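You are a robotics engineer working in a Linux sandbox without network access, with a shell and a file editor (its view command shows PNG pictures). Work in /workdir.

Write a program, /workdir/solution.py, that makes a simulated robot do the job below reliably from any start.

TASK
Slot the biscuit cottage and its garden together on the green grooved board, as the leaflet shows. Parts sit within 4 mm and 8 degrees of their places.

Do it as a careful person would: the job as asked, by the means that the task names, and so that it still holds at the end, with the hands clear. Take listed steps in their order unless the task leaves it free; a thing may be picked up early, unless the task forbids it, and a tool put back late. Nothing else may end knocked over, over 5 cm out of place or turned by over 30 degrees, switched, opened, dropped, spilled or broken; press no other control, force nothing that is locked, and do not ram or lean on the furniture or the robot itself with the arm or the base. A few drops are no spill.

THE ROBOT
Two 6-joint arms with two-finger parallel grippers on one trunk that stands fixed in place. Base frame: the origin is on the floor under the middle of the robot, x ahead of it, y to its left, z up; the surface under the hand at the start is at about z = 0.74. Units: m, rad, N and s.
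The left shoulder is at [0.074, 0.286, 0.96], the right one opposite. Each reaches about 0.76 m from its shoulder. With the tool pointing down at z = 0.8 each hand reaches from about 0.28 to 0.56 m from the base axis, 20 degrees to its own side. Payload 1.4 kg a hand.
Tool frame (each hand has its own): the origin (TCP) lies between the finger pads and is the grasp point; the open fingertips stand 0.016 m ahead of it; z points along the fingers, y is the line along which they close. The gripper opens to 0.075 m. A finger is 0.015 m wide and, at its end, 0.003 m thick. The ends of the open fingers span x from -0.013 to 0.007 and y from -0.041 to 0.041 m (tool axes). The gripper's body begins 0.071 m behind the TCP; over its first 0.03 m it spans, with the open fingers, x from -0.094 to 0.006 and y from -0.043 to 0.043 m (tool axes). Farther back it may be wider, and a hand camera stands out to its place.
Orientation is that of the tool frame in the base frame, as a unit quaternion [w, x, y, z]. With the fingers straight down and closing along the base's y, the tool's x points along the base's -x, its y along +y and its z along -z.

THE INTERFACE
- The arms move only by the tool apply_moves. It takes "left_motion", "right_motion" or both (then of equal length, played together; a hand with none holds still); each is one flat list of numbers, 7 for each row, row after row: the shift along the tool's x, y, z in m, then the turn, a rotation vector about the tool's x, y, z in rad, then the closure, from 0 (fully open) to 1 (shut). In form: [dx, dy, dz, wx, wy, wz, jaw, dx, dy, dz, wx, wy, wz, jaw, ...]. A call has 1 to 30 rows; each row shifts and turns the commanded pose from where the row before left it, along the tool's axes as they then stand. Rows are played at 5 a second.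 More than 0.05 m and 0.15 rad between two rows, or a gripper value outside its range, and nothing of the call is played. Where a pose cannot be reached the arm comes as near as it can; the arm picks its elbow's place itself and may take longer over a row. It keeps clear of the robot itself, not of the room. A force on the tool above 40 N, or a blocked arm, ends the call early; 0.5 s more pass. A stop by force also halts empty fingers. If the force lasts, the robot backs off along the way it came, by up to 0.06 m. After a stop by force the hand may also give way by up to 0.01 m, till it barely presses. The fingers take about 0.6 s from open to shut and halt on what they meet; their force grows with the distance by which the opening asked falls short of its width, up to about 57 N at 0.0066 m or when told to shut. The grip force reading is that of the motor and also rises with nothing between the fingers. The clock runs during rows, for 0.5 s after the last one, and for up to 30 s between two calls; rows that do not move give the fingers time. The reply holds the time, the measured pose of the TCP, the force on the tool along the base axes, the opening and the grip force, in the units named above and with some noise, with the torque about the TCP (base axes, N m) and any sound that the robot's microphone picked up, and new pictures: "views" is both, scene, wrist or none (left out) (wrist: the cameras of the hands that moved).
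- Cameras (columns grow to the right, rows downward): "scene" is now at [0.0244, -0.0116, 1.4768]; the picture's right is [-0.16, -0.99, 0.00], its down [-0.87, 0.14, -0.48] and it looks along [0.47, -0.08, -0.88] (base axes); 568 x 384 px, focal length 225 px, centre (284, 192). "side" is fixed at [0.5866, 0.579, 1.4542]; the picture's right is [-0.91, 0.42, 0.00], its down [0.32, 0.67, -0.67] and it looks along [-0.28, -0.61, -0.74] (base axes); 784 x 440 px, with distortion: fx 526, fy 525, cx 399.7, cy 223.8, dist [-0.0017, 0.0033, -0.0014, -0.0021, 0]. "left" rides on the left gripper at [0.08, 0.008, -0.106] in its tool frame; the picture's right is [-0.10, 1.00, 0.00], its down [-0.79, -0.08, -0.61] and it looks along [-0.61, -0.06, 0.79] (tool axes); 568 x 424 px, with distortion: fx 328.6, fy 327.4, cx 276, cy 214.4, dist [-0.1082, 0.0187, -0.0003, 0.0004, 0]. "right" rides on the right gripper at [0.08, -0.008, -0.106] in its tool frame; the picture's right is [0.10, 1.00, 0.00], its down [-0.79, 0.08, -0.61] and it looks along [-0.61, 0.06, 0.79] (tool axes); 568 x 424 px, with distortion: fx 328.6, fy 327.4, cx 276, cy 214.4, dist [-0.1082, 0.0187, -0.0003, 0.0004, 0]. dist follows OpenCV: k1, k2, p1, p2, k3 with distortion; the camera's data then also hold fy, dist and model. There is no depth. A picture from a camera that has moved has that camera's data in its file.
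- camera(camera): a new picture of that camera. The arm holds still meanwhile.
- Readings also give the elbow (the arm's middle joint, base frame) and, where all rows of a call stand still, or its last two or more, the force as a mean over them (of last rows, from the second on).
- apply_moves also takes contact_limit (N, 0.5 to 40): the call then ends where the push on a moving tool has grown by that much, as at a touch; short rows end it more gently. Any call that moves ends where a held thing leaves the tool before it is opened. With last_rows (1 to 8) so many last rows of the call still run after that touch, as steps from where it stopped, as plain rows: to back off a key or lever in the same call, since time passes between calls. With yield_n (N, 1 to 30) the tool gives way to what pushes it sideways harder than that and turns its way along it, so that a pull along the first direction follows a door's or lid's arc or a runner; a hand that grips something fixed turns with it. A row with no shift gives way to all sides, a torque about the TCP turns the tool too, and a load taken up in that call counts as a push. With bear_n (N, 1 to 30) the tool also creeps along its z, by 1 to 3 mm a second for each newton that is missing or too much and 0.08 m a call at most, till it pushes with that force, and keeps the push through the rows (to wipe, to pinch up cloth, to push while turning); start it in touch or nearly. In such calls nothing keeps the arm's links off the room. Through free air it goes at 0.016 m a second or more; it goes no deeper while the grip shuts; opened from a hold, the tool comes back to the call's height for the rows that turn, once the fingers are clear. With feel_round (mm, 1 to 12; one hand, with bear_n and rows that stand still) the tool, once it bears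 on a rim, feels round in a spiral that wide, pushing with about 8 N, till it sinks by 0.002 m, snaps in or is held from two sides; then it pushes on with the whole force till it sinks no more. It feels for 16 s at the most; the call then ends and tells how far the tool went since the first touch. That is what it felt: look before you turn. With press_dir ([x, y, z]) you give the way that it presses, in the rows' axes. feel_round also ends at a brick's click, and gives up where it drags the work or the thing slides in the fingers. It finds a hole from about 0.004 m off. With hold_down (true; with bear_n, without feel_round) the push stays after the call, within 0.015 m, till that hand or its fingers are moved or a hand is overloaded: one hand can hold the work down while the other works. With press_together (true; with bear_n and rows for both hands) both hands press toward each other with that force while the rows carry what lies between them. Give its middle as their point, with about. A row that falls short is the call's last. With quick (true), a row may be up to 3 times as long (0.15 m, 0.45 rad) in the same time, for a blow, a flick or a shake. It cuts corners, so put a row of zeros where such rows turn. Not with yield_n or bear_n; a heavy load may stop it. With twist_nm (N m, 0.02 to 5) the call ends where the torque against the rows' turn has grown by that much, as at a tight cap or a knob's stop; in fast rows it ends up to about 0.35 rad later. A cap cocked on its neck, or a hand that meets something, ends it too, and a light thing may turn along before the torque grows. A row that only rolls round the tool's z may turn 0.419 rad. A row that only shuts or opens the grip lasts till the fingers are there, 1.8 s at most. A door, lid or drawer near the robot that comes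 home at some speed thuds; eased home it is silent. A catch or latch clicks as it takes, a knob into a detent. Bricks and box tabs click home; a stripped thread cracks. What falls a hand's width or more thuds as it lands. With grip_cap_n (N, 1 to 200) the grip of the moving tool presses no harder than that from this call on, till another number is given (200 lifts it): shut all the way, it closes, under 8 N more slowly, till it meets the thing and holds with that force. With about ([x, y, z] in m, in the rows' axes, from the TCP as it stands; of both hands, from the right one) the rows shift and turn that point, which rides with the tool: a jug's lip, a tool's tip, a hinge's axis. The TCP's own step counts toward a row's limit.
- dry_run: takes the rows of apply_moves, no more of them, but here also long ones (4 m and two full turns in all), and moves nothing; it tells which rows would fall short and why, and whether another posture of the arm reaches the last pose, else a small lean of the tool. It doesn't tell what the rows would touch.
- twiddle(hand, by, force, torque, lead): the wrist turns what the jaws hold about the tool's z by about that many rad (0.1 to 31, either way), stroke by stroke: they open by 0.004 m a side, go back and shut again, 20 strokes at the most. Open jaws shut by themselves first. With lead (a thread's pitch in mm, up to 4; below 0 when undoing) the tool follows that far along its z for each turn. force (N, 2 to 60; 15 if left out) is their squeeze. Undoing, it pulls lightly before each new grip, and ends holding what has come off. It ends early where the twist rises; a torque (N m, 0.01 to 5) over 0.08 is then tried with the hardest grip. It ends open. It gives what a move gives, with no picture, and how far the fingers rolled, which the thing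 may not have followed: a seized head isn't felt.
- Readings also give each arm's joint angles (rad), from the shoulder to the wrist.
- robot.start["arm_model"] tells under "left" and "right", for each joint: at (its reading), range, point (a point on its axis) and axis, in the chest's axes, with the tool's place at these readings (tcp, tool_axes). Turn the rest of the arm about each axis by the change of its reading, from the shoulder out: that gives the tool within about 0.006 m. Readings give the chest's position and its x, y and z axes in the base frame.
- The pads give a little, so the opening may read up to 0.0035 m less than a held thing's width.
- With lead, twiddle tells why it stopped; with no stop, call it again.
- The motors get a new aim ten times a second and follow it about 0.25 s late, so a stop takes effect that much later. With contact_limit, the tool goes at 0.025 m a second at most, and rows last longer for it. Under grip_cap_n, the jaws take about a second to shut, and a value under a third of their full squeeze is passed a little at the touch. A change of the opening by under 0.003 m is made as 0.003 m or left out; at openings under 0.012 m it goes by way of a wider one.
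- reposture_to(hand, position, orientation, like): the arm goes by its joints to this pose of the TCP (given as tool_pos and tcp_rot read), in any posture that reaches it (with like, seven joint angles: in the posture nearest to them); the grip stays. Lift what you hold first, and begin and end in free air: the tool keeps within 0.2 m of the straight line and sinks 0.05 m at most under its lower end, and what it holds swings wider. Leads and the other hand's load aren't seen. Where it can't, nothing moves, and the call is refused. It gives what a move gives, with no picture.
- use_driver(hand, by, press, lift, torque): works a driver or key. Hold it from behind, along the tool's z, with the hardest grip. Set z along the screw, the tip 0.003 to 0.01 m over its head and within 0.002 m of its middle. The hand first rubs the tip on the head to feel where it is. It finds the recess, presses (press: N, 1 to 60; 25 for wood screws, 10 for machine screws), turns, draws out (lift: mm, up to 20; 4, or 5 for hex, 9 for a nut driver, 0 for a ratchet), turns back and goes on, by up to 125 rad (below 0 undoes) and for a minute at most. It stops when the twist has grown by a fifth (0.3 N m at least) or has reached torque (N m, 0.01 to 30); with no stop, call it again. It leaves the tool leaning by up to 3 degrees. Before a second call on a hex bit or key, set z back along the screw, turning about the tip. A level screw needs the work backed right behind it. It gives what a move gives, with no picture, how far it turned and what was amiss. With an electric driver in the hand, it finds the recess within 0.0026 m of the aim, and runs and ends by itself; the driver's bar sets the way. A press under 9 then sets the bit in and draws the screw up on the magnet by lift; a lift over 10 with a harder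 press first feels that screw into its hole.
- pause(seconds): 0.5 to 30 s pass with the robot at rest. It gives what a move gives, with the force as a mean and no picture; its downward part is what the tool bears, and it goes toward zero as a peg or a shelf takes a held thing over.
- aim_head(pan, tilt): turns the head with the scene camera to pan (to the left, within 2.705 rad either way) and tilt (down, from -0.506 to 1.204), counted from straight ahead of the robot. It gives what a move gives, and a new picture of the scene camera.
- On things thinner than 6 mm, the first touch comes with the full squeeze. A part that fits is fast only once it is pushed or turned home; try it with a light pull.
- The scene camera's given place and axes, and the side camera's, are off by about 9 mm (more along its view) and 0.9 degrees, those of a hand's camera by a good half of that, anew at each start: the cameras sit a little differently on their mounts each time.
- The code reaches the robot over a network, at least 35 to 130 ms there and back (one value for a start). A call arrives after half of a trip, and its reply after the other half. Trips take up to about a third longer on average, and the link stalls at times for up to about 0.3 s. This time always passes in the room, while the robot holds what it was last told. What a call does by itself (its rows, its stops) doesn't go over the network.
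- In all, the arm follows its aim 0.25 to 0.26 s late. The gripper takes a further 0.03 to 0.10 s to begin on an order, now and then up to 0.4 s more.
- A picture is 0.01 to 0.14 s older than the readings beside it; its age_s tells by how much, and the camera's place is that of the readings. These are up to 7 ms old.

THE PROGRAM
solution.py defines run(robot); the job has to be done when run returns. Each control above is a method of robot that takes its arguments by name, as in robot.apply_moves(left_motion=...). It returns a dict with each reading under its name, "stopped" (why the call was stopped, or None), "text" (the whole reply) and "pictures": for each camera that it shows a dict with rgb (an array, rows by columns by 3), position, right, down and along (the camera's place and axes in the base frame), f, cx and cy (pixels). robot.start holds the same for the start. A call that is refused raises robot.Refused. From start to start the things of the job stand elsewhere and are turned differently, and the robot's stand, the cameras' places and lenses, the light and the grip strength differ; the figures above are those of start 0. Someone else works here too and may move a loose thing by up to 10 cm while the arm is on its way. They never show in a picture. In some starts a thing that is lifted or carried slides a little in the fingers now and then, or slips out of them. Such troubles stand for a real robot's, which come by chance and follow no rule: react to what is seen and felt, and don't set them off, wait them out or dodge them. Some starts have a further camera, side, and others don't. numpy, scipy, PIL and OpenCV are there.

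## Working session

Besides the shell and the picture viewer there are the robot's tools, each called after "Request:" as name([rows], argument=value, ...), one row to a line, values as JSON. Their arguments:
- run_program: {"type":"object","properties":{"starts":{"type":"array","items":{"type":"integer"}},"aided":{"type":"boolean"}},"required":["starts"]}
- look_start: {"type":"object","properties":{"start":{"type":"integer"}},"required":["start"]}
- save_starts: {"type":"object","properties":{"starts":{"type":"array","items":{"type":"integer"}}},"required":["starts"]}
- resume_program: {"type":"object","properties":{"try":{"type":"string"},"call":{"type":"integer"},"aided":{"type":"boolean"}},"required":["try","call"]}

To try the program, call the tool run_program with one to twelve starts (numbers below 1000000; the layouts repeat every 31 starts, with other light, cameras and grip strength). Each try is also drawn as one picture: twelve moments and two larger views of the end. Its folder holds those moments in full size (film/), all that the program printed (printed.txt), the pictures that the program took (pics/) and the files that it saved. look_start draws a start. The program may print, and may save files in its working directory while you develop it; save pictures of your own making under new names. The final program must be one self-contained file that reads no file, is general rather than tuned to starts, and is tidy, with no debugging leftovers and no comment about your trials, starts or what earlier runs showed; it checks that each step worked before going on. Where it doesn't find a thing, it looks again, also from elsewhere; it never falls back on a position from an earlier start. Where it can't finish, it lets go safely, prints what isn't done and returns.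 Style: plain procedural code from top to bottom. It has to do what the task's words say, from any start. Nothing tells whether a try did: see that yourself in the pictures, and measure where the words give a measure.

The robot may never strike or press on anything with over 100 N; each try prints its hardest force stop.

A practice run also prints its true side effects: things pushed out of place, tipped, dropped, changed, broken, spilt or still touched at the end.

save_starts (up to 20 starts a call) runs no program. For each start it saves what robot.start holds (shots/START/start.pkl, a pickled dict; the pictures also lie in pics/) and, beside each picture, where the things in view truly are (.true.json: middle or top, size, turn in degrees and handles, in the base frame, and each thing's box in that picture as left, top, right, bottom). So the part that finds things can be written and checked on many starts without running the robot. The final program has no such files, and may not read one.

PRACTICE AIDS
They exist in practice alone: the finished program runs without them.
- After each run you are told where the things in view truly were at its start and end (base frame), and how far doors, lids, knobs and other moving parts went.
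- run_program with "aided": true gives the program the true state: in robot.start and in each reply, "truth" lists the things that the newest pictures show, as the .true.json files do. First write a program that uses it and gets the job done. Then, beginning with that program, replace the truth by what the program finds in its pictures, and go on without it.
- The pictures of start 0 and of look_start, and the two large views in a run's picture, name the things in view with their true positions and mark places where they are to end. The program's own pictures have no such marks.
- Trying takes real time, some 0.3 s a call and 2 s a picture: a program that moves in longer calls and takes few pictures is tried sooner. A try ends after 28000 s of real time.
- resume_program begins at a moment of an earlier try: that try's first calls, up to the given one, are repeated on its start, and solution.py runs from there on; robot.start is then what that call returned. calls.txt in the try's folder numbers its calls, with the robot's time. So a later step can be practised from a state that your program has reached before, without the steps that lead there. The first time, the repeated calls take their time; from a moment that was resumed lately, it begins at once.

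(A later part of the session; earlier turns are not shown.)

```bash
cd /workdir && cat src/e_vision.py src/f_world.py
```

```text
# ---------------------------------------------------------------- fitting shapes to pictures

LOG_AXES = np.array([[1 / 3, 1, 0.5], [1 / 3, -1, 0.5], [1 / 3, 0, -1]])


def tones(rgb):
    """Log brightness and two log colour ratios; a colour cast only adds to them."""
    return np.log(np.asarray(rgb, np.float32) + 8) @ LOG_AXES.astype(np.float32)


def camera_pose(picture):
    pose = shift(*picture["position"])
    pose[:3, :3] = Rotation.from_matrix(np.c_[picture["right"], picture["down"], picture["along"]]).as_matrix()
    return pose


def make_view(picture):
    rgb = cv2.GaussianBlur(picture["rgb"].astype(np.float32), (0, 0), 0.6)
    return {"pose": camera_pose(picture), "rgb": rgb, "tones": tones(rgb),
            "focal": np.array([picture["f"], picture.get("fy", picture["f"])]),
            "centre": np.array([picture["cx"], picture["cy"]]) - 0.5,
            "dist": np.array(picture.get("dist", np.zeros(5)), float)}


def project(view, points):
    """Pixels of these points; those behind the camera or far aside land outside the picture."""
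    local = carry(inv(view["pose"]), points)
    x, y = np.clip(local[:, :2] / np.maximum(local[:, 2:], 1e-6), -2, 2).T
    k1, k2, p1, p2, k3 = view["dist"]
    r2 = x * x + y * y
    gain = 1 + r2 * (k1 + r2 * (k2 + r2 * k3))
    bent = np.c_[x * gain + 2 * p1 * x * y + p2 * (r2 + 2 * x * x),
                 y * gain + 2 * p2 * x * y + p1 * (r2 + 2 * y * y)]
    return np.where(local[:, 2:] > 0.01, bent * view["focal"] + view["centre"], -1e4)


def rays_through(view, pixels):
    flat = (np.asarray(pixels, float) - view["centre"]) / view["focal"]
    flat = cv2.undistortPoints(flat.reshape(-1, 1, 2), np.eye(3), view["dist"])[:, 0]
    return unit(np.c_[flat, np.ones(len(flat))]) @ view["pose"][:3, :3].T


def in_picture(view, pixels, border):
    size = view["rgb"].shape[1::-1]
    return ((pixels > border) & (pixels < np.array(size) - 1 - border)).all(-1)


def sample(image, pixels):
    pixels = pixels.astype(np.float32)
    return cv2.remap(image, pixels[..., 0], pixels[..., 1], cv2.INTER_LINEAR, borderMode=cv2.BORDER_REPLICATE)


def visible_edges(view, movers, others, coarse=False):
    """Points on the movers' edges that the camera can see, with the change of tone across each."""
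    solids = [(body["pose"], solid) for body in movers for solid in body["solids"]]
    points = np.concatenate([carry(pose, solid["points"]) for pose, solid in solids])
    tangents, normals = (np.concatenate([solid[key] @ pose[:3, :3].T for pose, solid in solids])
                         for key in ("tangents", "normals"))
    eye, bodies = view["pose"][:3, 3], movers + others
    sight = unit(points - eye)
    tangents = tangents + np.cross(normals, sight)
    index = np.flatnonzero(in_picture(view, project(view, points), 3) & (np.abs((normals * sight).sum(1)) < 0.11))
    reach = np.linalg.norm(points[index] - eye, axis=1)
    index = index[cast(bodies, eye, sight[index])[0] > reach - 0.3 * MM]
    if len(index) == 0:
        return None
    points, tangents = points[index], tangents[index]
    pixels = project(view, points)
    run = project(view, points + tangents * MM) - pixels
    across = unit(run)[:, ::-1] * (1, -1)
    _, paint, normal, _ = cast(bodies, eye, rays_through(view, np.r_[pixels - 1.3 * across, pixels + 1.3 * across]))
    shade = 0.62 + 0.38 * normal[:, 2:]
    before, after = np.split(tones(RGB[paint] * np.maximum(shade, 0.45)), 2)
    step = after - before
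    slant = np.linalg.norm(np.cross(tangents, sight[index]), axis=1)
    contrast = np.linalg.norm(step[:, 1:], axis=1) - 0.08 if coarse else np.linalg.norm(step, axis=1)
    keep = (contrast > 0.12) & (slant > 0.12)
    if keep.sum() < 6:
        return None
    blur = np.hypot(1, 0.4 * MM * view["focal"][0] / np.linalg.norm(points - eye, axis=1))
    return {"points": points[keep], "across": across[keep], "step": step[keep], "blur": blur[keep],
            "weight": np.clip(np.linalg.norm(run[keep], axis=1) / 1.5, 0.15, 1)}


def edge_response(view, edges, pixels, coarse):
    """How well the picture shows each edge (first axis) at these pixels: about 1 for a clean match.

    A coarse search goes mostly by colour, which shadows and parallel creases do not imitate."""
    scale = np.array([0.15 if coarse else 0.67, 1, 1], np.float32)
    across = edges["across"][:, None] * (2.0 if coarse else 1.3)
    seen = (sample(view["tones"], pixels + across) - sample(view["tones"], pixels - across)) * scale
    step = edges["step"] * scale
    match = (seen * step[:, None]).sum(2) / np.maximum((step * step).sum(1), 0.03)[:, None]
    alike = (unit(seen) * unit(step)[:, None]).sum(2)
    return np.maximum(match, 0) * np.maximum(alike, 0) ** (4 if coarse else 2)


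def best_slide(view, edges, span):
    """The shift in the picture (pixels) under which most edges match."""
    edges = {key: value[::len(value) // 500 + 1] for key, value in edges.items()}
    line = np.arange(-span, span + 0.1, 1.5)
    slides = np.stack(np.meshgrid(line, line), -1).reshape(-1, 2)
    match = np.minimum(edge_response(view, edges, project(view, edges["points"])[:, None] + slides, True), 0.6)
    score = (edges["weight"] @ match).reshape(len(line), -1)
    score = cv2.GaussianBlur(score, (0, 0), 0.8).ravel() * (1 - 0.15 * (slides ** 2).sum(1) / span ** 2)
    return slides[score.argmax()]


def find_edges(view, edges, pixels, span):
    """The pixel of each edge in the picture, sought across it, and how clearly it shows."""
    offsets = np.arange(-span - 0.5, span + 0.6, 0.5)
    across = edges["across"][:, None]
    line = pixels[:, None] + offsets[:, None] * across
    match = edge_response(view, edges, line, span > 5) * in_picture(view, line, 2)
    peak = (match >= np.roll(match, 1, 1)) & (match >= np.roll(match, -1, 1))
    peak[:, [0, -1]] = False
    merit = peak * np.sqrt(np.minimum(match, 1.0)) * np.exp(-0.5 * (offsets / span) ** 2)
    rows, best = np.arange(len(line)), merit.argmax(1)
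    clear = np.clip((match[rows, best] * peak[rows, best] - 0.12) / 0.35, 0, 1)
    near = np.arange(-1.5, 1.6, 0.25)
    line = line[rows, best][:, None] + near[:, None] * across
    slope = sample(view["rgb"], line + 0.6 * across) - sample(view["rgb"], line - 0.6 * across)
    slope = np.maximum((slope * unit(slope[:, 4:9].sum(1))[:, None]).sum(2), 0)
    top = np.maximum(slope - 0.7 * slope.max(1, keepdims=True), 0) + 1e-9
    return (line * top[..., None]).sum(1) / top.sum(1)[:, None], clear


def pixel_rates(view, points, across, frame):
    """How far each edge point moves across its edge (pixels) as its body moves in this frame."""
    pixels = project(view, points)
    pull = np.stack([((project(view, points + d) - pixels) * across).sum(1) for d in np.eye(3) * 1e-5], 1) / 1e-5
    return np.c_[pull, np.cross(points - frame[:3, 3], pull)] @ np.kron(np.eye(2), frame[:3, :3])


def fit(view, movers, others, frame, prior):
    """The small motion, in frame, that brings the movers onto the picture.

    prior is the covariance of that motion. Returns it with the covariance that is left, the share
    of the edges that then match and their number; None where the movers are out of sight."""
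    edges = visible_edges(view, movers, others)
    if edges is None:
        return None
    rates = pixel_rates(view, edges["points"], edges["across"], frame)
    doubt = 3 * np.sqrt(np.percentile(((rates @ prior) * rates).sum(1), 80))
    spans = [span for span in (30, 20, 12, 8, 4) if span < 1.5 * doubt] + [3, 2.5]
    stiffness, six = np.linalg.inv(prior), np.zeros(6)
    for span in [None] * int(doubt > 10) + spans:
        motion = frame @ from_six(six) @ inv(frame)
        moved = [dict(body, pose=motion @ body["pose"]) for body in movers]
        edges = visible_edges(view, moved, others, span is None or span > 5) or visible_edges(view, moved, others)
        if edges is None:
            return None
        pixels = project(view, edges["points"])
        if span is None:
            found, clear, width = pixels + best_slide(view, edges, min(doubt, 48)), np.full(len(pixels), 0.1), 50
        else:
            (found, clear), width = find_edges(view, edges, pixels, span), np.maximum(span / 2, edges["blur"])
        home = carry(inv(motion), edges["points"])
        for _ in range(4):
            points = carry(frame @ from_six(six) @ inv(frame), home)
            miss = ((found - project(view, points)) * edges["across"]).sum(1)
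            rates = pixel_rates(view, points, edges["across"], frame @ from_six(six))
            weight = edges["weight"] * clear / (edges["blur"] * (1 + (miss / width) ** 2)) ** 2
            normal = rates.T @ (rates * weight[:, None]) + stiffness
            six = six + np.linalg.solve(normal, rates.T @ (weight * miss) - stiffness @ six)
    share = edges["weight"] @ ((np.abs(miss) < 1.05 * edges["blur"]) * (clear > 0.2)) / edges["weight"].sum()
    return {"six": six, "cov": np.linalg.inv(normal), "share": share, "count": edges["weight"].sum()}


# ---------------------------------------------------------------- what is where (a Kalman filter)
# Each thing (shoulders and cameras too) has a pose in its parent's frame and six unknowns: the error
# of that pose. Each arm has twelve more: the lasting errors of its joint readings, and their play.

def spread(x, y, z, roll, pitch, yaw):
    """A covariance from uncertainties in mm and degrees."""
    return np.diag(np.square([x * MM, y * MM, z * MM, roll * DEG, pitch * DEG, yaw * DEG]))


def on_table(shift_mm, turn_deg):
    return spread(shift_mm, shift_mm, 0.01, 0.01, 0.01, turn_deg)


JOINT_ERROR, JOINT_PLAY, TOOL_ERROR = 0.045, 0.0025, 4 * MM
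SHOULDER_ERROR = spread(15, 15, 15, 1e-4, 1e-4, 1e-4)
MOUNT_ERROR = spread(3, 4, 6, 0.35, 0.35, 0.35)
HEAD_ERROR = spread(8, 8, 10, 0.7, 0.7, 0.7)
FIT_ERROR = spread(0.15, 0.15, 0.15, 0.07, 0.07, 0.07)
EDGE_ON_ERROR = spread(3, 0, 3, 0, 3, 0)
SIZE_ERROR = 0.003
GROOVE_PLAY = spread(0.8, 0.4, 0.15, 0.5, 0.15, 0.4)
GOOD_SHARE = 0.5


def reset_unknowns(world, name, cov):
    if name not in world["slots"]:
        world["slots"][name] = slice(len(world["cov"]), len(world["cov"]) + 6)
        world["cov"] = np.pad(world["cov"], (0, 6))
    slot = world["slots"][name]
    world["cov"][slot, :] = world["cov"][:, slot] = 0
    world["cov"][slot, slot] = cov


def put(world, name, kind, parent, local, cov):
    world["things"][name] = {"kind": kind, "parent": parent, "local": local}
    reset_unknowns(world, name, cov)


def loosen(world, name, cov):
    slot = world["slots"][name]
    world["cov"][slot, slot] += cov


def read_pose(reading, hand):
    w, x, y, z = reading[hand + "_tcp_rot"]
    pose = shift(*reading[hand + "_tool_pos"])
    pose[:3, :3] = Rotation.from_quat([x, y, z, w]).as_matrix()
    return pose


def joint_bias(world, hand):
    return world["bias"][hand + " error"] + world["bias"][hand + " play"]


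def shoulder_of(world, hand):
    return world["things"][hand + " shoulder"]["local"]


def true_joints(world, hand):
    return world["joints"][hand] + joint_bias(world, hand)


def take_reading(world, reading):
    """Notes where the arms are; a joint that has moved has taken up its play anew."""
    world["reading"] = reading
    for hand in HANDS:
        joints = joints_for(SHOULDER[hand], read_pose(reading, hand))
        kept = np.exp(-np.abs(joints - world["joints"].get(hand, joints)) / 0.02)
        world["joints"][hand] = joints
        slot = world["slots"][hand + " play"]
        world["bias"][hand + " play"] *= kept
        world["cov"][slot, :] *= kept[:, None]
        world["cov"][:, slot] *= kept
        world["cov"][slot, slot] += np.diag((1 - kept ** 2) * JOINT_PLAY ** 2)


def new_world(robot):
    """The arms as they read at the start: their joints may be well off, but the tools lie near where they read."""
    world = {"robot": robot, "things": {}, "slots": {}, "cov": np.zeros((0, 0)), "bias": {}, "joints": {},
             "aim": {}, "jaw": {}, "lens": {}, "random": np.random.default_rng(0), "corners": np.array([(0.45, -0.33, TABLE_Z), (0.45, 0.2, TABLE_Z)])}
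    for hand in HANDS:
        for name, sigma in ((hand + " error", JOINT_ERROR), (hand + " play", JOINT_PLAY)):
            world["bias"][name] = np.zeros(6)
            reset_unknowns(world, name, np.eye(6) * sigma ** 2)
        put(world, hand + " shoulder", None, None, SHOULDER[hand], SHOULDER_ERROR)
        world["aim"][hand], world["jaw"][hand] = read_pose(robot.start, hand), 0.0
        picture = robot.start["pictures"].get(hand) or robot.camera(camera=hand)["pictures"][hand]
        world["lens"][hand] = make_view(picture)
        put(world, hand + " camera", None, hand, inv(world["aim"][hand]) @ camera_pose(picture), MOUNT_ERROR)
    take_reading(world, robot.start)
    for hand in HANDS:
        rates = rates_of(world, hand, pose_of(world, hand))[:3]
        both = world["cov"] @ rates.T
        world["cov"] -= both @ np.linalg.solve(rates @ both + np.eye(3) * TOOL_ERROR ** 2, both.T)
    return world


def pose_of(world, name):
    if name is None:
        return np.eye(4)
    if name in HANDS:
        return links_at(shoulder_of(world, name), true_joints(world, name))[-1]
    thing = world["things"][name]
    return pose_of(world, thing["parent"]) @ thing["local"]


def rates_of(world, name, frame):
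    """How a thing moves, in this frame, with each of the filter's unknowns."""
    rates = np.zeros((6, len(world["cov"])))
    while name in world["things"]:
        rates[:, world["slots"][name]] = adjoint(inv(frame) @ pose_of(world, name))
        name = world["things"][name]["parent"]
    if name in HANDS:
        links = links_at(shoulder_of(world, name), true_joints(world, name))
        rates[:, world["slots"][name + " shoulder"]] = adjoint(inv(frame) @ shoulder_of(world, name))
        screws = np.transpose([adjoint(inv(frame) @ link)[:, 3 + axis] for link, axis in zip(links, JOINT_AXES)])
        rates[:, world["slots"][name + " error"]] = rates[:, world["slots"][name + " play"]] = screws
    return rates


def children(world, parent):
    return [name for name, thing in world["things"].items() if thing["parent"] == parent and thing["kind"]]


def bodies_of(world, names):
    return [{"pose": pose_of(world, name), "solids": SHAPES[world["things"][name]["kind"]]} for name in names]


def all_but(world, names):
    return [name for name, thing in world["things"].items() if thing["kind"] and name not in names]


def arm_now(world, hand):
    return arm_bodies(shoulder_of(world, hand), true_joints(world, hand), world["reading"][hand + "_grip_width"] + MM)


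def occluders(world, camera, names):
    """Everything but these things that may stand in the camera's way."""
    bodies = bodies_of(world, all_but(world, names))
    for hand in HANDS:
        bodies += arm_now(world, hand)[:3 if camera == hand + " camera" else None]
    return bodies


def track(world, view, name, slacks=()):
    """Matches a thing (with what stands on it) to the picture and, if it fits, learns from that.

    Each slack is a way in which the thing may have been displaced; one is taken only if it fits
    clearly better. A white rack on the white mat is known by its parts alone. Returns the share of edges that match, or None where the thing is out of sight."""
    view["pose"], frame = pose_of(world, view["camera"]), pose_of(world, name)
    group = children(world, name) + [name] * (name not in RACK_GROOVES)
    movers, others = bodies_of(world, group), occluders(world, view["camera"], group)
    rates = rates_of(world, name, frame) - rates_of(world, view["camera"], frame)
    sight = carry(inv(frame), view["pose"][:3, 3])
    known = rates @ world["cov"] @ rates.T + FIT_ERROR
    known[:3, :3] += np.outer(sight, sight) * SIZE_ERROR ** 2
    if world["things"][name]["kind"] in HALF_OUTLINES and abs(unit(sight)[1]) < 0.3:
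        known += EDGE_ON_ERROR
    best = None
    for slack in (np.zeros((6, 6)), *slacks):
        result = fit(view, movers, others, frame, known + slack)
        if result and (best is None or result["share"] > best["share"] + 0.05):
            best = dict(result, slack=slack)
        if best and best["share"] > 0.9:
            break
    if best is None or best["count"] < 12:
        return None
    if best["share"] >= GOOD_SHARE:
        loosen(world, name, best["slack"])
        prior = known + best["slack"]
        gain = world["cov"] @ rates.T @ np.linalg.inv(prior)
        world["cov"] -= gain @ (prior - best["cov"]) @ gain.T
        change = gain @ best["six"]
        for key, slot in world["slots"].items():
            if key in world["bias"]:
                world["bias"][key] += change[slot]
            elif key in world["things"]:
                world["things"][key]["local"] = world["things"][key]["local"] @ from_six(change[slot])
    return best["share"]


def put_rack(world, rack, pose, cov):
    put(world, rack, rack, None, pose, cov)
    for number, (kind, x, y, heading) in enumerate(RACK_GROOVES[rack]):
        put(world, f"{kind} {number + 1}", kind, rack, spot(x, y, RACK_TOP, heading), GROOVE_PLAY)
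```

```bash
cd /workdir && cat src/g_plan.py src/h_move.py
```

```text
# ---------------------------------------------------------------- keeping clear

ARM_PADS = np.concatenate([np.full(len(solid["skin"]), solid["pad"])
                           for body in arm_bodies(np.eye(4), np.zeros(6), 0) for solid in body["solids"]])
UP = np.array([0.0, 0.0, 1.0])
FAR = 0.04


def other(hand):
    return HANDS[1 - HANDS.index(hand)]


def mark_room(world):
    """Boxes to keep out of: the table, the robot's own plate, and what may stand right of, left of and behind the kit."""
    points = np.r_[world["corners"], skin_of(bodies_of(world, ["board", *RACK_GROOVES]))]
    points = points[points[:, 2] > TABLE_Z / 2]
    world["corners"] = np.array([points.min(0), points.max(0)])
    right, left = world["corners"][:, 1].min() - 0.1, world["corners"][:, 1].max()
    back = world["corners"][:, 0].max() + 0.015
    world["room"] = np.array(
        [[(-1, -1, 0), (2, 1, TABLE_Z - 0.008)], [(-1, -0.45, 0.797), (0.168, 0.45, 0.854)],
         [(-1, -2, 0), (2, right, 2)], [(0.15, left + 0.04, 0), (2, 1, TABLE_Z + 0.02)],
         [(pose_of(world, "house rack")[0, 3] - 0.09, left + 0.065, 0), (2, 1, 0.9)]]
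        + [[(back + 0.4 * height, right + 0.2, 0), (2, 1, TABLE_Z + height + 0.06)] for height in np.arange(0, 0.25, 0.03)])


def surroundings(world, without, arms=()):
    """What a hand has to keep clear of: the room, all things but those named, and these bodies of the other arm."""
    return {"things": cKDTree(skin_of(bodies_of(world, all_but(world, without))), balanced_tree=False),
            "room": world["room"], "arm": cKDTree(skin_of(arms) if arms else [(9, 9, 9)])}


def gap(around, points, pads):
    """The least distance of these padded points from the surroundings, up to FAR."""
    low, high, least = points.min(0) - FAR, points.max(0) + FAR, FAR
    for tree, margin in ((around["things"], 0.0), (around["arm"], 0.02)):
        limit = least + margin + pads
        near = ((points > tree.mins - limit[:, None]) & (points < tree.maxes + limit[:, None])).all(1)
        if near.any():
            away = tree.query(points[near], eps=0.1, distance_upper_bound=limit[near].max())[0]
            least = min(least, (away - pads[near]).min() - margin)
    for box in around["room"][((around["room"][:, 0] < high) & (around["room"][:, 1] > low)).all(1)]:
        outside = points - np.clip(points, *box)
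        least = min(least, np.sqrt(np.einsum("ij,ij->i", outside, outside).min()))
    return least


def arm_gap(around, shoulder, joints, opening):
    return gap(around, skin_of(arm_bodies(shoulder, joints, opening)), ARM_PADS)


def strain(world, hand, tool):
    """The cost of a tool pose near the arm's limits; infinite beyond them."""
    joints = joints_for(shoulder_of(world, hand), tool) - joint_bias(world, hand)
    spare = leeway(joints)
    return 6 * max(0.0, 0.16 - spare) + 2 * max(0.0, 1.0 - joints[2]) if spare > 0.04 else np.inf


# ---------------------------------------------------------------- choosing a grip

# x and z (mm) of spots where the fingers may pinch a biscuit's faces, and what each costs.
FACE_GRIPS = {
    "wall": [(0, 50, 0), (18, 50, 0.1), (47, 48, 0.6)],
    "gable": [(0, 86, 0), (22, 76, 0.2), (45, 55, 0.7)],
    "cleft tree": [(11, 58, 0), (19, 42, 0.2)],
    "pointed tree": [(17, 47, 0.2), (22, 32, 0.4), (0, 88, 0.8)],
    "toadstool": [(0, 39, 0)], "frog": [(0, 42, 0)], "gate": [(0, 37, 0)],
    "fence": [(0, 30, 0), (17, 30, 0.2)],
}
# Height and width (mm) where they may close on two edges instead, and what that costs.
EDGE_GRIPS = {
    "wall": [(55, 60.8, 1.5)], "gable": [(110, 7.6, 0.6)], "cleft tree": [(58, 43, 0.7), (36, 58, 0.8)],
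    "pointed tree": [(58, 43, 0.4), (36, 58, 0.6)], "toadstool": [(25, 44, 1.0)], "frog": [(38, 42, 0.7)],
    "gate": [(27, 44, 0.4), (33, 44, 0.7)], "fence": [(25, 68, 0.9), (31, 68, 1.2)],
}
# How far above its place (mm) a part first meets what takes it.
ENTRY = {"gable": 60, "pointed tree": 72, "roof": 13, "gumdrop": 17}
SQUEEZE = {"gumdrop": 5}
HOVER = 9 * MM
DETOUR = 1.5


def grips_for(kind):
    """The ways to hold a part: the tool's pose in the part's frame, the width held, the cost."""
    grips = []
    for lean in np.arange(-70, 71, 7) * DEG:
        tool = turn(y=lean) @ DOWN
        across = turn(z=90 * DEG) @ tool
        cost = 0.8 * lean ** 2
        for x, z, extra in FACE_GRIPS.get(kind, []):
            grips += [(spot(side * x, 0, z, 0) @ tool, 8, cost + extra, True) for side in (-1, 1)[not x:]]
        for z, width, extra in EDGE_GRIPS.get(kind, []):
            grips.append((spot(0, 0, z, 0) @ across @ shift(z=-6 * MM), width, cost + extra, False))
        tip = shift(z=-FINGERTIP)
        dip = 6.5 * abs(np.sin(lean))
        if kind == "roof" and abs(lean) < 50 * DEG:
            grips += [(spot(x, 0, 0.5 + dip, 0) @ tool @ tip, 58, 2 * cost + abs(x) / 40, False) for x in (-14, 0, 14)]
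        if kind == "gumdrop":
            grips.append((spot(0, 0, 2.5 + dip / 2, 0) @ tool @ tip @ shift(z=-4 * MM * abs(lean)), 24, cost, False))
    part, palm = cKDTree(SKINS[kind]), skin_of([{"pose": np.eye(4), "solids": PALM + HAND_CAMERA}])
    return [{"tool": tool, "width": width * MM, "cost": cost, "face": face} for tool, width, cost, face in grips
            if part.query(carry(tool, palm))[0].min() > 10 * MM]


GRIPS = {kind: grips_for(kind) for kind in ORDER}


def likenesses(kind):
    """The turns that leave a part looking the same."""
    count = 18 if kind == "gumdrop" else 2
    return [turn(z=2 * np.pi * i / count) for i in range(count)]


def opening_for(grip, spare):
    """The fingers' opening with this much to spare on either side, as far as there is room for it."""
    return min(grip["width"] + 2 * (min(spare, 3 * MM) if 0.06 < grip["width"] < 0.062 else spare), FULL_OPENING)


def way_out(pose):
    """The direction in which a part leaves the seat that it has in this pose."""
    return pose[:3, 2] if pose[2, 2] > 0.7 else UP


def seat_at(parent, local, entry, cost=0.0, tilt=np.eye(4), name=None):
    """A seat that a part meets entry above it; it is let go there, displaced by tilt."""
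    return {"parent": parent, "local": local, "entry": entry, "cost": cost, "tilt": tilt, "name": name}


def seats_for(kind, place):
    """Where the hand needs it, a roof is hooked over its tabs too flat, or a foot set in its groove askew."""
    if kind == "roof":
        hinge = shift(y=29 * MM)
        tilts = [(6 * angle, hinge @ turn(x=-angle) @ inv(hinge)) for angle in np.array([0, 9, 17, 24]) * DEG]
    else:
        angles = (0,) if kind in ENTRY else (0, -4, 4, -7, 7)
        tilts = [(abs(angle) / 4, shift(z=abs(angle) * MM / 4) @ turn(x=angle * DEG)) for angle in angles]
    return [seat_at("board", place, ENTRY.get(kind, RAIL) * MM, cost, tilt) for cost, tilt in tilts]


def stations(world, hand, grip, kind, seats):
    """Each way in which the hand reaches one of these seats with this grip, cheapest first."""
    found = []
    for seat in seats:
        pose = pose_of(world, seat["parent"]) @ seat["local"]
        for likeness in likenesses(kind):
            low = pose @ seat["tilt"] @ likeness @ grip["tool"]
            high = shift(*way_out(pose) * (seat["entry"] + HOVER)) @ low
            cost = strain(world, hand, low)
            cost = max(cost, strain(world, hand, high)) if np.isfinite(cost) else cost
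            if np.isfinite(cost):
                found.append(dict(seat, likeness=likeness, tools=(low, high), cost=cost + seat["cost"]))
    return sorted(found, key=lambda station: station["cost"])


def best_station(around, shoulder, found, opening, budget):
    """The cheapest of these stations once the room round the hand is counted in."""
    best = None
    for station in found:
        if station["cost"] >= budget:
            break
        room = min(arm_gap(around[station["name"]], shoulder, joints_for(shoulder, tool), opening)
                   for tool in station["tools"])
        cost = station["cost"] + (max(0.0, 8 * MM - room) / (5 * MM)) ** 2
        if room > 1.5 * MM and cost < budget:
            best, budget = dict(station, cost=cost), cost
    return best


def plan_move(world, kind, sources, targets):
    """The best hand and grip for taking a part from one of the sources to one of the targets; None if there is none."""
    options = []
    for hand in HANDS:
        for grip in GRIPS[kind]:
            picks = stations(world, hand, grip, kind, sources)
            places = picks and stations(world, hand, grip, kind, targets)
            if places:
                options.append((grip["cost"] + picks[0]["cost"] + places[0]["cost"], hand, grip, picks, places))
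    around = {seat["name"]: surroundings(world, [seat["name"]]) for seat in sources}
    best = {"cost": np.inf}
    for least, hand, grip, picks, places in sorted(options, key=lambda option: option[0]):
        if least >= best["cost"]:
            break
        budget, shoulder = best["cost"] - grip["cost"], shoulder_of(world, hand)
        pick = best_station(around, shoulder, picks, opening_for(grip, 8 * MM), budget - places[0]["cost"])
        place = pick and best_station({None: around[pick["name"]]}, shoulder, places, opening_for(grip, 4 * MM),
                                      budget - pick["cost"])
        if place:
            best = {"cost": grip["cost"] + pick["cost"] + place["cost"], "hand": hand, "grip": grip,
                    "pick": pick, "place": place}
    return best if "hand" in best else None


def resting_seats(world, kind, names):
    """Where a part may wait for a second grip: in a free groove or, a flat one, on a free spot of the table."""
    if kind in GROOVE_LENGTH:
        seats = [seat_at(parent, spot(x, y, top, heading), RAIL * MM)
                 for parent, top, grooves in [("board", LAWN_TOP, BOARD_GROOVES),
                                              *((rack, RACK_TOP, RACK_GROOVES[rack]) for rack in RACK_GROOVES)]
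                 for owner, x, y, heading in grooves if GROOVE_LENGTH[owner] > GROOVE_LENGTH[kind] - 4]
    else:
        seats = [seat_at(None, shift(x, y, TABLE_Z) @ turn(z=heading * DEG), 0.0)
                 for x in (0.26, 0.32, 0.38) for y in np.arange(-0.24, 0.25, 0.04)
                 for heading in ((0, 45, 90, 135) if kind == "roof" else (0,))]
    around = surroundings(world, [])
    skin = SKINS[kind][SKINS[kind][:, 2] > (RAIL + 8) * MM] if kind in GROOVE_LENGTH else SKINS[kind]
    return [seat for seat in seats
            if around["things"].query(carry(pose_of(world, seat["parent"]) @ seat["local"], skin))[0].min() > 7 * MM]


def plan_route(world, kind, names, place):
    """The next move toward filling this place with one of these parts: straight there, or to a resting seat."""
    sources = [seat_at(world["things"][name]["parent"], world["things"][name]["local"], RAIL * MM, name=name)
               for name in names]
    best = plan_move(world, kind, sources, seats_for(kind, place))
    if best is None or best["cost"] > 2 * DETOUR:
        rests = []
        for seat in resting_seats(world, kind, names):
            onward = plan_move(world, kind, [seat], seats_for(kind, place))
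            if onward:
                rests.append(dict(seat, cost=onward["cost"] + DETOUR))
        first = plan_move(world, kind, sources, rests)
        if first and (best is None or first["cost"] < best["cost"]):
            best = first
    return best
# ---------------------------------------------------------------- moving

PARK = {hand: joints_for(SHOULDER[hand], shift(0.25, y, 0.99) @ turn(y=-0.2) @ DOWN)
        for hand, y in zip(HANDS, (0.35, -0.32))}
LEVERS = np.array([0.5, 0.5, 0.45, 0.3, 0.22, 0.13])
MOST_LEAD = 16 * MM


def as_read(world, hand, joints):
    """The pose that the tool reads when the joints truly stand at these angles."""
    return links_at(SHOULDER[hand], joints - joint_bias(world, hand))[-1]


def lead_of(world, hand):
    """How far the commanded pose lies from where the tool has come to rest, in the tool's axes."""
    return to_six(inv(read_pose(world["reading"], hand)) @ world["aim"][hand])


def between(start, end, step):
    six = to_six(inv(start) @ end)
    count = int(np.ceil(max(np.linalg.norm(six[:3]) / step, np.linalg.norm(six[3:]) / min(0.145, 5 * step), 1)))
    return [start @ from_six(six * (i + 1) / count) for i in range(count)]


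def play(world, hand, aims, step=0.03, **options):
    """Leads the commanded pose through these aims and lets the arm come to rest; False where it was cut short."""
    poses = [world["aim"][hand]]
    for aim in aims:
        poses += between(poses[-1], aim, step)
    rows = [[*to_six(inv(a) @ b), world["jaw"][hand]] for a, b in zip(poses, poses[1:] + poses[-1:])]
    for first in range(0, len(rows), 30):
        reply = world["robot"].apply_moves(**{hand + "_motion": np.ravel(rows[first:first + 30]).tolist()}, **options)
        take_reading(world, reply)
        if reply["stopped"] or "out of reach" in reply["text"]:
            world["aim"][hand] = read_pose(reply, hand)
            return False
    world["aim"][hand] = poses[-1]
    return True


def set_opening(world, hand, opening):
    world["jaw"][hand] = float(np.clip(1 - opening / FULL_OPENING, 0, 1))


def glide(world, hand, goal, step=6 * MM):
    """Goes straight to this tool pose, keeping the lead that the soft joints need."""
    lead = lead_of(world, hand)
    lead *= min(1, MOST_LEAD / (np.linalg.norm(lead[:3]) + 1e-9), 4 * DEG / (np.linalg.norm(lead[3:]) + 1e-9))
    joints = np.clip(joints_for(shoulder_of(world, hand), goal) - joint_bias(world, hand), JOINT_LOW, JOINT_HIGH)
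    return play(world, hand, [links_at(SHOULDER[hand], joints)[-1] @ from_six(lead)], step)


def reach(world, hand, goal, tolerance, tries=4):
    """Glides to this tool pose until the readings agree; the tolerance is one or three lengths in the tool's axes."""
    for _ in range(tries):
        miss = to_six(inv(goal) @ pose_of(world, hand))
        if (np.abs(miss[:3]) < tolerance).all() and np.abs(miss[3:]).max() < 1.5 * DEG:
            break
        if not glide(world, hand, goal):
            return False
    return True


def lifted(shoulder, joints, height):
    """The joints with the tool raised by this much, and drawn in as far as the reach demands."""
    tool = links_at(shoulder, joints)[-1]
    inward = unit((shoulder - tool)[:3, 3] * (1, 1, 0))
    for back in np.arange(0, 0.17, 0.02) if height else ():
        joints = joints_for(shoulder, shift(*(UP * height + inward * back)) @ tool)
        joints = np.clip(joints, JOINT_LOW + 0.12, JOINT_HIGH - 0.12)
        if joints[2] > 0.65:
            break
    return joints


def joint_line(start, end, step):
    count = int(np.ceil(np.linalg.norm((end - start) * LEVERS) / step + 1e-6))
    return [start + (end - start) * (i + 1) / count for i in range(count)]


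def room_along(world, around, hand, start, end, opening, floor):
    """The least room round the arm and what it holds on this line of joints; it stops looking below floor."""
    held = carry(inv(pose_of(world, hand)), np.r_[np.zeros((0, 3)), *(
        skin_of(bodies_of(world, [name]))[::4] for name in children(world, hand))])
    room, line = FAR, joint_line(start, end, 0.022)
    for joints in line[::4] + line[2::4] + line[1::2]:
        arm = arm_bodies(shoulder_of(world, hand), joints, opening)
        room = min(room, gap(around, np.r_[skin_of(arm)[::2], carry(arm[2]["pose"], held)],
                             np.r_[ARM_PADS[::2], np.zeros(len(held))]))
        if room <= floor:
            break
    return room


def find_path(world, hand, goal, opening, arms):
    """Up, across and down again, no higher than it takes: the corners in joints, and the room they leave."""
    around = surroundings(world, children(world, hand), arms)
    ends = []
    for joints in (true_joints(world, hand), goal):
        floor = min(room_along(world, around, hand, joints, joints, opening, -1), 8 * MM) - 3 * MM
        vias = {height: lifted(shoulder_of(world, hand), joints, height) for height in (0, 0.025, 0.05, 0.085, 0.12, 0.17)}
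        ends.append([])
        for height, via in vias.items():
            if room_along(world, around, hand, ends[-1][-1][1] if ends[-1] else via, via, opening, floor) <= floor:
                break
            ends[-1].append((height, via))
    paths = [(a + b, [first, last]) for a, first in ends[0] for b, last in ends[1]]
    paths += [(1 + a + b, [first, PARK[hand], last]) for a, first in ends[0][-2:] for b, last in ends[1][-2:]]
    best, most = None, 0.0
    for _, vias in sorted(paths, key=lambda path: path[0]):
        room = min(room_along(world, around, hand, a, b, opening, most + 2 * MM) for a, b in zip(vias, vias[1:]))
        if room > most + 2 * MM:
            best, most = vias + [goal], room
        if most > 28 * MM:
            break
    return best, most


def travel(world, hand, goal, opening=None):
    """Takes the arm through free air to these joint angles; an empty other hand makes way if need be."""
    width = max(opening or 0, world["reading"][hand + "_grip_width"])
    path, room = find_path(world, hand, goal, width, arm_now(world, other(hand)))
    if room < 20 * MM and not children(world, other(hand)) and not parked(world, other(hand)) and goal is not PARK[hand]:
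        park(world, other(hand))
        path, room = find_path(world, hand, goal, width, arm_now(world, other(hand)))
    if room < 5 * MM:
        return False
    if opening is not None:
        set_opening(world, hand, opening)
    if np.linalg.norm(lead_of(world, hand)[:3]) > MOST_LEAD:
        world["aim"][hand] = read_pose(world["reading"], hand)
    line = [true_joints(world, hand)]
    for corner, step in zip(path, (0.025, *[0.05] * (len(path) - 2), 0.02)):
        if np.abs(corner - line[-1]).max() > 1e-3:
            line += joint_line(line[-1], corner, step) + [corner]
    return play(world, hand, [as_read(world, hand, joints) for joints in line[1:]], 0.048)


def parked(world, hand):
    return np.abs(true_joints(world, hand) - PARK[hand]).max() < 0.15


def park(world, hand):
    return parked(world, hand) or travel(world, hand, PARK[hand])
```

```bash
cd /workdir && cat src/i_look.py src/j_job.py
```

```text
# ---------------------------------------------------------------- looking for things

NUDGED = (on_table(3, 2), on_table(10, 7))
CELL = 3 * MM
NOWHERE = shift(0.4, 0, 0)


def look(world, camera):
    """A new view from this camera."""
    view = make_view(world["robot"].camera(camera=camera)["pictures"][camera])
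    view["camera"] = camera + " camera"
    if view["camera"] not in world["things"]:
        put(world, view["camera"], None, None, view["pose"], HEAD_ERROR)
    view["pose"] = pose_of(world, view["camera"])
    return view


def painted(view, bodies, points):
    """The colour, as its difference from the mat's, that the bodies show toward each of these points."""
    eye = view["pose"][:3, 3]
    paint = cast(bodies, eye, unit(points.reshape(-1, 3) - eye))[1].reshape(points.shape[:2])
    return tones(RGB)[paint, 1:] - tones(RGB[PAINT["mat"]])[1:], paint


def level_grid(middle, half, z):
    line = np.arange(-round(half / CELL), round(half / CELL) + 1) * CELL
    return np.stack(np.meshgrid(middle[0] + line, middle[1] + line, [z], indexing="ij"), -1)[:, :, 0]


def unexplained(world, view, names, grid):
    """The picture's colours on this grid, blank wherever things other than those named account for them."""
    expected, paint = painted(view, occluders(world, view["camera"], names), grid)
    pixels = project(view, grid.reshape(-1, 3)).reshape(*grid.shape[:2], 2)
    seen = sample(view["tones"], pixels)[..., 1:]
    shown = in_picture(view, pixels, 1) & (paint != PAINT["finger"])
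    whites = view["tones"][(view["tones"][..., 0] > np.median(view["tones"][..., 0]))
                           & (np.abs(view["tones"][..., 1:]).max(-1) < 0.2)]
    seen = seen - (np.median(whites[:, 1:], axis=0) if len(whites) else 0)
    for number in np.unique(paint):
        colour = (tones(RGB[number]) - tones(RGB[PAINT["mat"]]))[1:]
        share = np.clip(seen @ colour / (colour @ colour + 1e-6), 0, 1.3)
        alike = np.linalg.norm(seen - share[..., None] * colour, axis=-1) < 0.06 + 0.18 * np.linalg.norm(colour)
        shown &= ~(alike & (cv2.dilate((paint == number).astype(np.uint8), np.ones((5, 5))) > 0))
    return (seen * shown[..., None]).astype(np.float32)


def sightings(world, view, name, rest, middle, half):
    """The likeliest poses of a thing that lies as rest does, near middle; best first, each with its score."""
    names = [name, *children(world, name)]
    bodies = [dict(body, pose=inv(pose_of(world, name)) @ body["pose"]) for body in bodies_of(world, names)]
    skin = carry(rest, skin_of(bodies[name in RACK_GROOVES:]))
    radius, level = np.linalg.norm(skin[:, :2], axis=1).max() + 0.01, TABLE_Z + skin[:, 2].mean()
    patch = level_grid(middle, radius, level)
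    seen = unexplained(world, view, names, level_grid(middle, half + radius, level))
    kind = world["things"][name]["kind"]
    found = []
    for heading in np.arange(0, {"gumdrop": 1, "roof": 180}.get(kind, 360), 6 if radius > 0.09 else 10) * DEG:
        pose = shift(*middle[:2], TABLE_Z) @ turn(z=heading) @ rest
        colours, _ = painted(view, [dict(body, pose=pose @ body["pose"]) for body in bodies], patch)
        colours = cv2.GaussianBlur(colours, (0, 0), 0.8)
        mask = cv2.dilate((np.abs(colours).max(-1) > 0.1).astype(np.float32), np.ones((7, 7)))
        score = 2 * cv2.matchTemplate(seen, colours, cv2.TM_CCORR) / (
            cv2.matchTemplate((seen ** 2).sum(-1), mask, cv2.TM_CCORR) + (colours ** 2).sum() + 1e-6)
        for cell in np.argwhere((score == cv2.dilate(score, np.ones((9, 9)))) & (score > 0.3)):
            found.append((score[tuple(cell)], shift(*(cell - (np.array(score.shape) - 1) / 2) * CELL) @ pose))
    return sorted(found, key=lambda sighting: -sighting[0])


def distinct(found, count):
    """The first few of these sightings that differ in place or heading."""
    kept = []
    for score, pose in sorted(found, key=lambda sighting: -sighting[0]):
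        if all(np.linalg.norm(pose[:3, 3] - k[:3, 3]) > 0.02 or pose[:3, 0] @ k[:3, 0] < 0.8 for _, k in kept):
            kept.append((score, pose))
    return kept[:count]


def viewpoints(world, hand, point, distances, elevations, count=500):
    """Random reachable joint angles at which the hand's camera has this point in the clear part of its picture."""
    found, random, mount = [], world["random"], world["things"][hand + " camera"]["local"]
    for _ in range(count):
        sight = turn(z=random.uniform(-np.pi, np.pi)) @ turn(y=np.pi / 2 + random.uniform(*elevations) * DEG)
        camera = (shift(*point) @ sight @ shift(z=-random.uniform(*distances)) @ turn(z=random.uniform(-np.pi, np.pi))
                  @ turn(x=-random.uniform(8, 18) * DEG))
        if strain(world, hand, camera @ inv(mount)) < 0.3:
            found.append((joints_for(shoulder_of(world, hand), camera @ inv(mount)), camera))
    return found


def watch(world, hand, names, distances=(0.17, 0.26), elevations=(20, 65)):
    """Moves this hand to where its camera sees the most of these things."""
    movers = bodies_of(world, names)
    around = surroundings(world, [], arm_now(world, other(hand)))
    others = bodies_of(world, all_but(world, names)) + arm_now(world, other(hand))
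    shoulder, choices = shoulder_of(world, hand), []
    for joints, camera in viewpoints(world, hand, skin_of(movers).mean(0), distances, elevations):
        if len(choices) < 24 and arm_gap(around, shoulder, joints, FULL_OPENING) > 22 * MM:
            edges = visible_edges(dict(world["lens"][hand], pose=camera), movers,
                                  others + arm_bodies(shoulder, joints, FULL_OPENING)[:3])
            sight = unit(movers[0]["pose"][:3, 3] - camera[:3, 3])
            facing = abs(sight @ movers[0]["pose"][:3, 1]) if world["things"][names[0]]["kind"] in HALF_OUTLINES else 1
            choices.append((edges["weight"].sum() * (0.2 + facing) if edges else 0, joints))
    choices.sort(key=lambda choice: -choice[0])
    return any(score > 0 and travel(world, hand, joints, FULL_OPENING) for score, joints in choices[:4])


def fits(share):
    return share is not None and share >= GOOD_SHARE


def calibrate(world, hand):
    """Learns the arm's errors from views of the board in widely differing postures; True if enough of them fit."""
    around = surroundings(world, [], arm_now(world, other(hand)))
    choices = [joints for joints, _ in viewpoints(world, hand, pose_of(world, "board")[:3, 3], (0.22, 0.3), (45, 90))
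               if arm_gap(around, shoulder_of(world, hand), joints, FULL_OPENING) > 0.035]
    postures = []
    while choices and len(postures) < 5:
        postures.append(max(choices, key=lambda joints: min(np.linalg.norm(joints - p) for p in postures or [PARK[hand]])))
    postures.sort(key=lambda joints: joints[5])
    return sum(travel(world, hand, joints, FULL_OPENING) and fits(track(world, look(world, hand), "board"))
               for joints in postures) >= 3


def nearest_first(point):
    return HANDS if point[1] > -0.02 else HANDS[::-1]


def inspect(world, name):
    """Takes a close look at a thing; True if it is there."""
    names = children(world, name) + [name] * (name not in RACK_GROOVES)
    return any(watch(world, hand, names, (0.2, 0.28), (35, 80)) and fits(track(world, look(world, hand), name, NUDGED))
               for hand in nearest_first(pose_of(world, name)[:3, 3]))


def lay_down(world, name, pose):
    """Notes a thing as lying free on the table at about this pose."""
    kind = world["things"][name]["kind"]
    turned = adjoint(inv(pose) @ shift(*pose[:3, 3]))
    put(world, name, kind, None, pose, turned @ on_table(5, 4) @ turned.T)


def head_sightings(world, view, name):
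    return distinct([sighting for y in (-0.32, 0, 0.32)
                     for sighting in sightings(world, view, name, np.eye(4), (0.42, y), 0.24)], 3)


def survey(world):
    """Finds the kit from the head, and with the board learns how the arms and their cameras truly stand."""
    put(world, "board", "board", None, NOWHERE, on_table(5, 4))
    for rack in RACK_GROOVES:
        put_rack(world, rack, NOWHERE, on_table(5, 4))
    for kind in ("roof", "gumdrop"):
        for number in (1, 2):
            put(world, f"{kind} {number}", kind, None, NOWHERE, on_table(5, 4))
    mark_room(world)
    for hand in HANDS:
        park(world, hand)
    world["robot"].aim_head(pan=0.0, tilt=1.05)
    view = look(world, "scene")
    for name in children(world, None):
        found = head_sightings(world, view, name)
        if found:
            lay_down(world, name, found[0][1])
            track(world, view, name)
    mark_room(world)
    for hand in HANDS:
        if not (calibrate(world, hand) and park(world, hand)):
            return False
    for name in children(world, None)[1:]:
        inspect(world, name)
    mark_room(world)
    return True


# ---------------------------------------------------------------- taking and setting parts

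IN_HAND = spread(1.5, 0.6, 1.5, 0.6, 2, 0.6)
SLIDES = (spread(4, 0.3, 4, 0.5, 6, 0.5), spread(10, 0.5, 10, 2, 18, 2))
SETTLED = spread(0.8, 0.8, 0.8, 1.5, 1, 1)
UNSETTLED = (spread(3, 3, 5, 5, 5, 4),)


def standoff(world, hand, name, tool, opening):
    """The pose, just clear of the part, from which the fingers slide straight onto it at this tool pose."""
    shoulder, around = shoulder_of(world, hand), surroundings(world, [name])
    part, out = cKDTree(skin_of(bodies_of(world, [name]))), way_out(pose_of(world, name))
    options = [(-np.inf, shift(*out * 0.02) @ tool)]
    for way in (out, unit(out - tool[:3, 2]), -tool[:3, 2]):
        room = 12 * MM
        for far in np.arange(0.02, 0.11, 0.01):
            pose = shift(*way * far) @ tool
            if strain(world, hand, pose) == np.inf:
                break
            joints = joints_for(shoulder, pose)
            room = min(room, arm_gap(around, shoulder, joints, opening))
            clear = min(part.query(skin_of(arm_bodies(shoulder, joints, 0)[:2]))[0].min(), 18 * MM)
            options.append((room + clear - far / 20, pose))
    return max(options, key=lambda option: option[0])[1]


def holding(world, hand, grip):
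    return -5 * MM < world["reading"][hand + "_grip_width"] - grip["width"] < 4 * MM


def in_part_axes(world, name, cov):
    """A covariance given at the tool, as one of the part that it holds."""
    turned = adjoint(inv(world["things"][name]["local"]))
    return turned @ cov @ turned.T


def take(world, plan):
    """Looks for the part once more, grips it and lifts it out of its seat; True if the hand then holds it."""
    hand, grip, name = plan["hand"], plan["grip"], plan["pick"]["name"]
    kind, group = world["things"][name]["kind"], world["things"][name]["parent"] or name
    opening, tool = opening_for(grip, 8 * MM), plan["pick"]["likeness"] @ grip["tool"]
    planned = pose_of(world, name) @ tool
    away = standoff(world, hand, name, planned, opening) @ inv(planned)
    if not travel(world, hand, joints_for(shoulder_of(world, hand), away @ planned), opening):
        return False
    view = look(world, hand)
    if not fits(track(world, view, group, NUDGED)):
        return False
    goal = pose_of(world, name) @ tool
    if np.linalg.norm(to_six(inv(planned) @ goal) * (1, 1, 1, 0.1, 0.1, 0.1)) > 12 * MM:
        return False
    if not (reach(world, hand, away @ goal, np.array([3, 1.2, 6]) * MM)
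            and reach(world, hand, shift(*away[:3, 3] * 0.35) @ goal, np.array([3, 1.2, 4]) * MM, 2)
            and reach(world, hand, goal, np.array([2, 1, 1.5]) * MM, 3)):
        return False
    out = way_out(pose_of(world, name))
    set_opening(world, hand, 0)
    play(world, hand, [world["aim"][hand]], grip_cap_n=SQUEEZE.get(kind, 25))
    if not holding(world, hand, grip):
        set_opening(world, hand, opening)
        play(world, hand, [])
        reach(world, hand, away @ goal, 6 * MM)
        return False
    off = to_six(inv(pose_of(world, name) @ tool) @ pose_of(world, hand)) * (1, 0, 1, 0, 1, 0)
    world["things"][name].update(parent=hand, local=inv(grip["tool"] @ from_six(off)))
    reset_unknowns(world, name, in_part_axes(world, name, IN_HAND))
    if group != name:
        loosen(world, group, on_table(0.7, 0.4))
    reach(world, hand, shift(*out * (plan["pick"]["entry"] + HOVER + 4 * MM)) @ pose_of(world, hand), 4 * MM, 2)
    return True


def offset_from(world, name, target, way):
    """How high the part is above the target pose, and the most that a point near its foot is aside of it."""
    skin = SKINS[world["things"][name]["kind"]]
    points = skin[skin[:, 2] < 30 * MM][::7]
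    off = carry(pose_of(world, name), points) - carry(target, points)
    return (off @ way).mean(), np.linalg.norm(off - np.outer(off @ way, way), axis=1).max()


def lower(world, hand, name, target, way, entry):
    """Lines the part up above its seat and feeds it in, step by step; True once it is down."""
    goal = target @ inv(world["things"][name]["local"])
    for _ in range(7):
        height, aside = offset_from(world, name, target, way)
        if aside < 0.9 * MM and height < entry + 7 * MM:
            break
        wanted = np.clip(height - 1 * MM, entry + 2.5 * MM, entry + 5 * MM)
        if not glide(world, hand, shift(*way * wanted) @ goal):
            return False
    if offset_from(world, name, target, way)[1] > 2.5 * MM:
        return False
    stalled = 0.0
    while stalled < 8 * MM:
        height = offset_from(world, name, target, way)[0]
        if height < 1.5 * MM:
            return True
        step = min(height, 4 * MM if stalled else 8 * MM)
        if not glide(world, hand, shift(*way * (height - step)) @ goal, 4 * MM):
            return False
        gained = height - offset_from(world, name, target, way)[0]
        stalled = stalled + step - gained if gained < 0.6 * step else 0.0
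    return offset_from(world, name, target, way)[0] < 3.5 * MM


def look_at_held(world, cameras, name, group):
    """Measures the held part against what it goes into; True if a camera saw it."""
    seen = False
    for camera in cameras:
        view = look(world, camera)
        if group:
            track(world, view, group, NUDGED)
        slides = () if seen else [in_part_axes(world, name, slide) for slide in SLIDES]
        seen |= fits(track(world, view, name, slides))
    return seen


def set_in(world, plan):
    """Carries the held part to its seat, feeds it in and lets go; True if it is then seen there."""
    hand, grip, name, seat = plan["hand"], plan["grip"], plan["pick"]["name"], plan["place"]
    group, local = seat["parent"], seat["local"] @ seat["tilt"] @ seat["likeness"]
    way = way_out(pose_of(world, group) @ seat["local"])
    above = shift(*way * (seat["entry"] + HOVER + 3 * MM))
    hover = above @ pose_of(world, group) @ local @ inv(world["things"][name]["local"])
    if not travel(world, hand, joints_for(shoulder_of(world, hand), hover)):
        return False
    cameras = [other(hand)] * watch(world, other(hand), [name]) + [hand]
    for _ in range(4):
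        look_at_held(world, cameras, name, group)
        if lower(world, hand, name, pose_of(world, group) @ local, way, seat["entry"]):
            break
        reach(world, hand, above @ pose_of(world, group) @ local @ inv(world["things"][name]["local"]), 4 * MM)
    else:
        return False
    opening = opening_for(grip, 4 * MM)
    set_opening(world, hand, opening)
    play(world, hand, [])
    put(world, name, world["things"][name]["kind"], group, seat["local"] @ seat["likeness"], SETTLED)
    if group:
        loosen(world, group, on_table(0.7, 0.4))
    reach(world, hand, standoff(world, hand, name, pose_of(world, hand), opening), 6 * MM, 2)
    view = look(world, cameras[0])
    if group:
        track(world, view, group, NUDGED)
    return fits(track(world, view, name, UNSETTLED))


def misfit(world, name, place):
    """How far a part is from this place on the board: its middle in mm, and its turn in degrees."""
    kind = world["things"][name]["kind"]
    off = inv(pose_of(world, "board") @ place) @ pose_of(world, name)
    middle = (SKINS[kind].min(0) + SKINS[kind].max(0)) / 2
    turned = min(np.linalg.norm(to_six(off @ likeness)[3:]) for likeness in likenesses(kind))
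    return np.linalg.norm(carry(off, middle) - middle) / MM, (np.arccos(off[2, 2]) if kind == "gumdrop" else turned) / DEG


def open_work(world, kind):
    """The places of this kind that are not yet filled, and the parts that are not yet in a place."""
    places, names = [], [name for name, thing in world["things"].items() if thing["kind"] == kind]
    for place in PLACES[kind]:
        there = [name for name in names if (np.array(misfit(world, name, place)) < (3.2, 6)).all()]
        if there:
            names.remove(there[0])
        else:
            places.append(place)
    return places, names


def build(world, kind):
    """Fills the places of one kind of part, the hardest first."""
    for _ in range(2 * len(PLACES[kind]) + 2):
        places, names = open_work(world, kind)
        plans = [plan for plan in (plan_route(world, kind, names, place) for place in places) if plan]
        if not plans:
            break
        plan = max(plans, key=lambda plan: plan["cost"])
        if take(world, plan):
            if not set_in(world, plan) and children(world, plan["hand"]):
                return False
    return not open_work(world, kind)[0]
```

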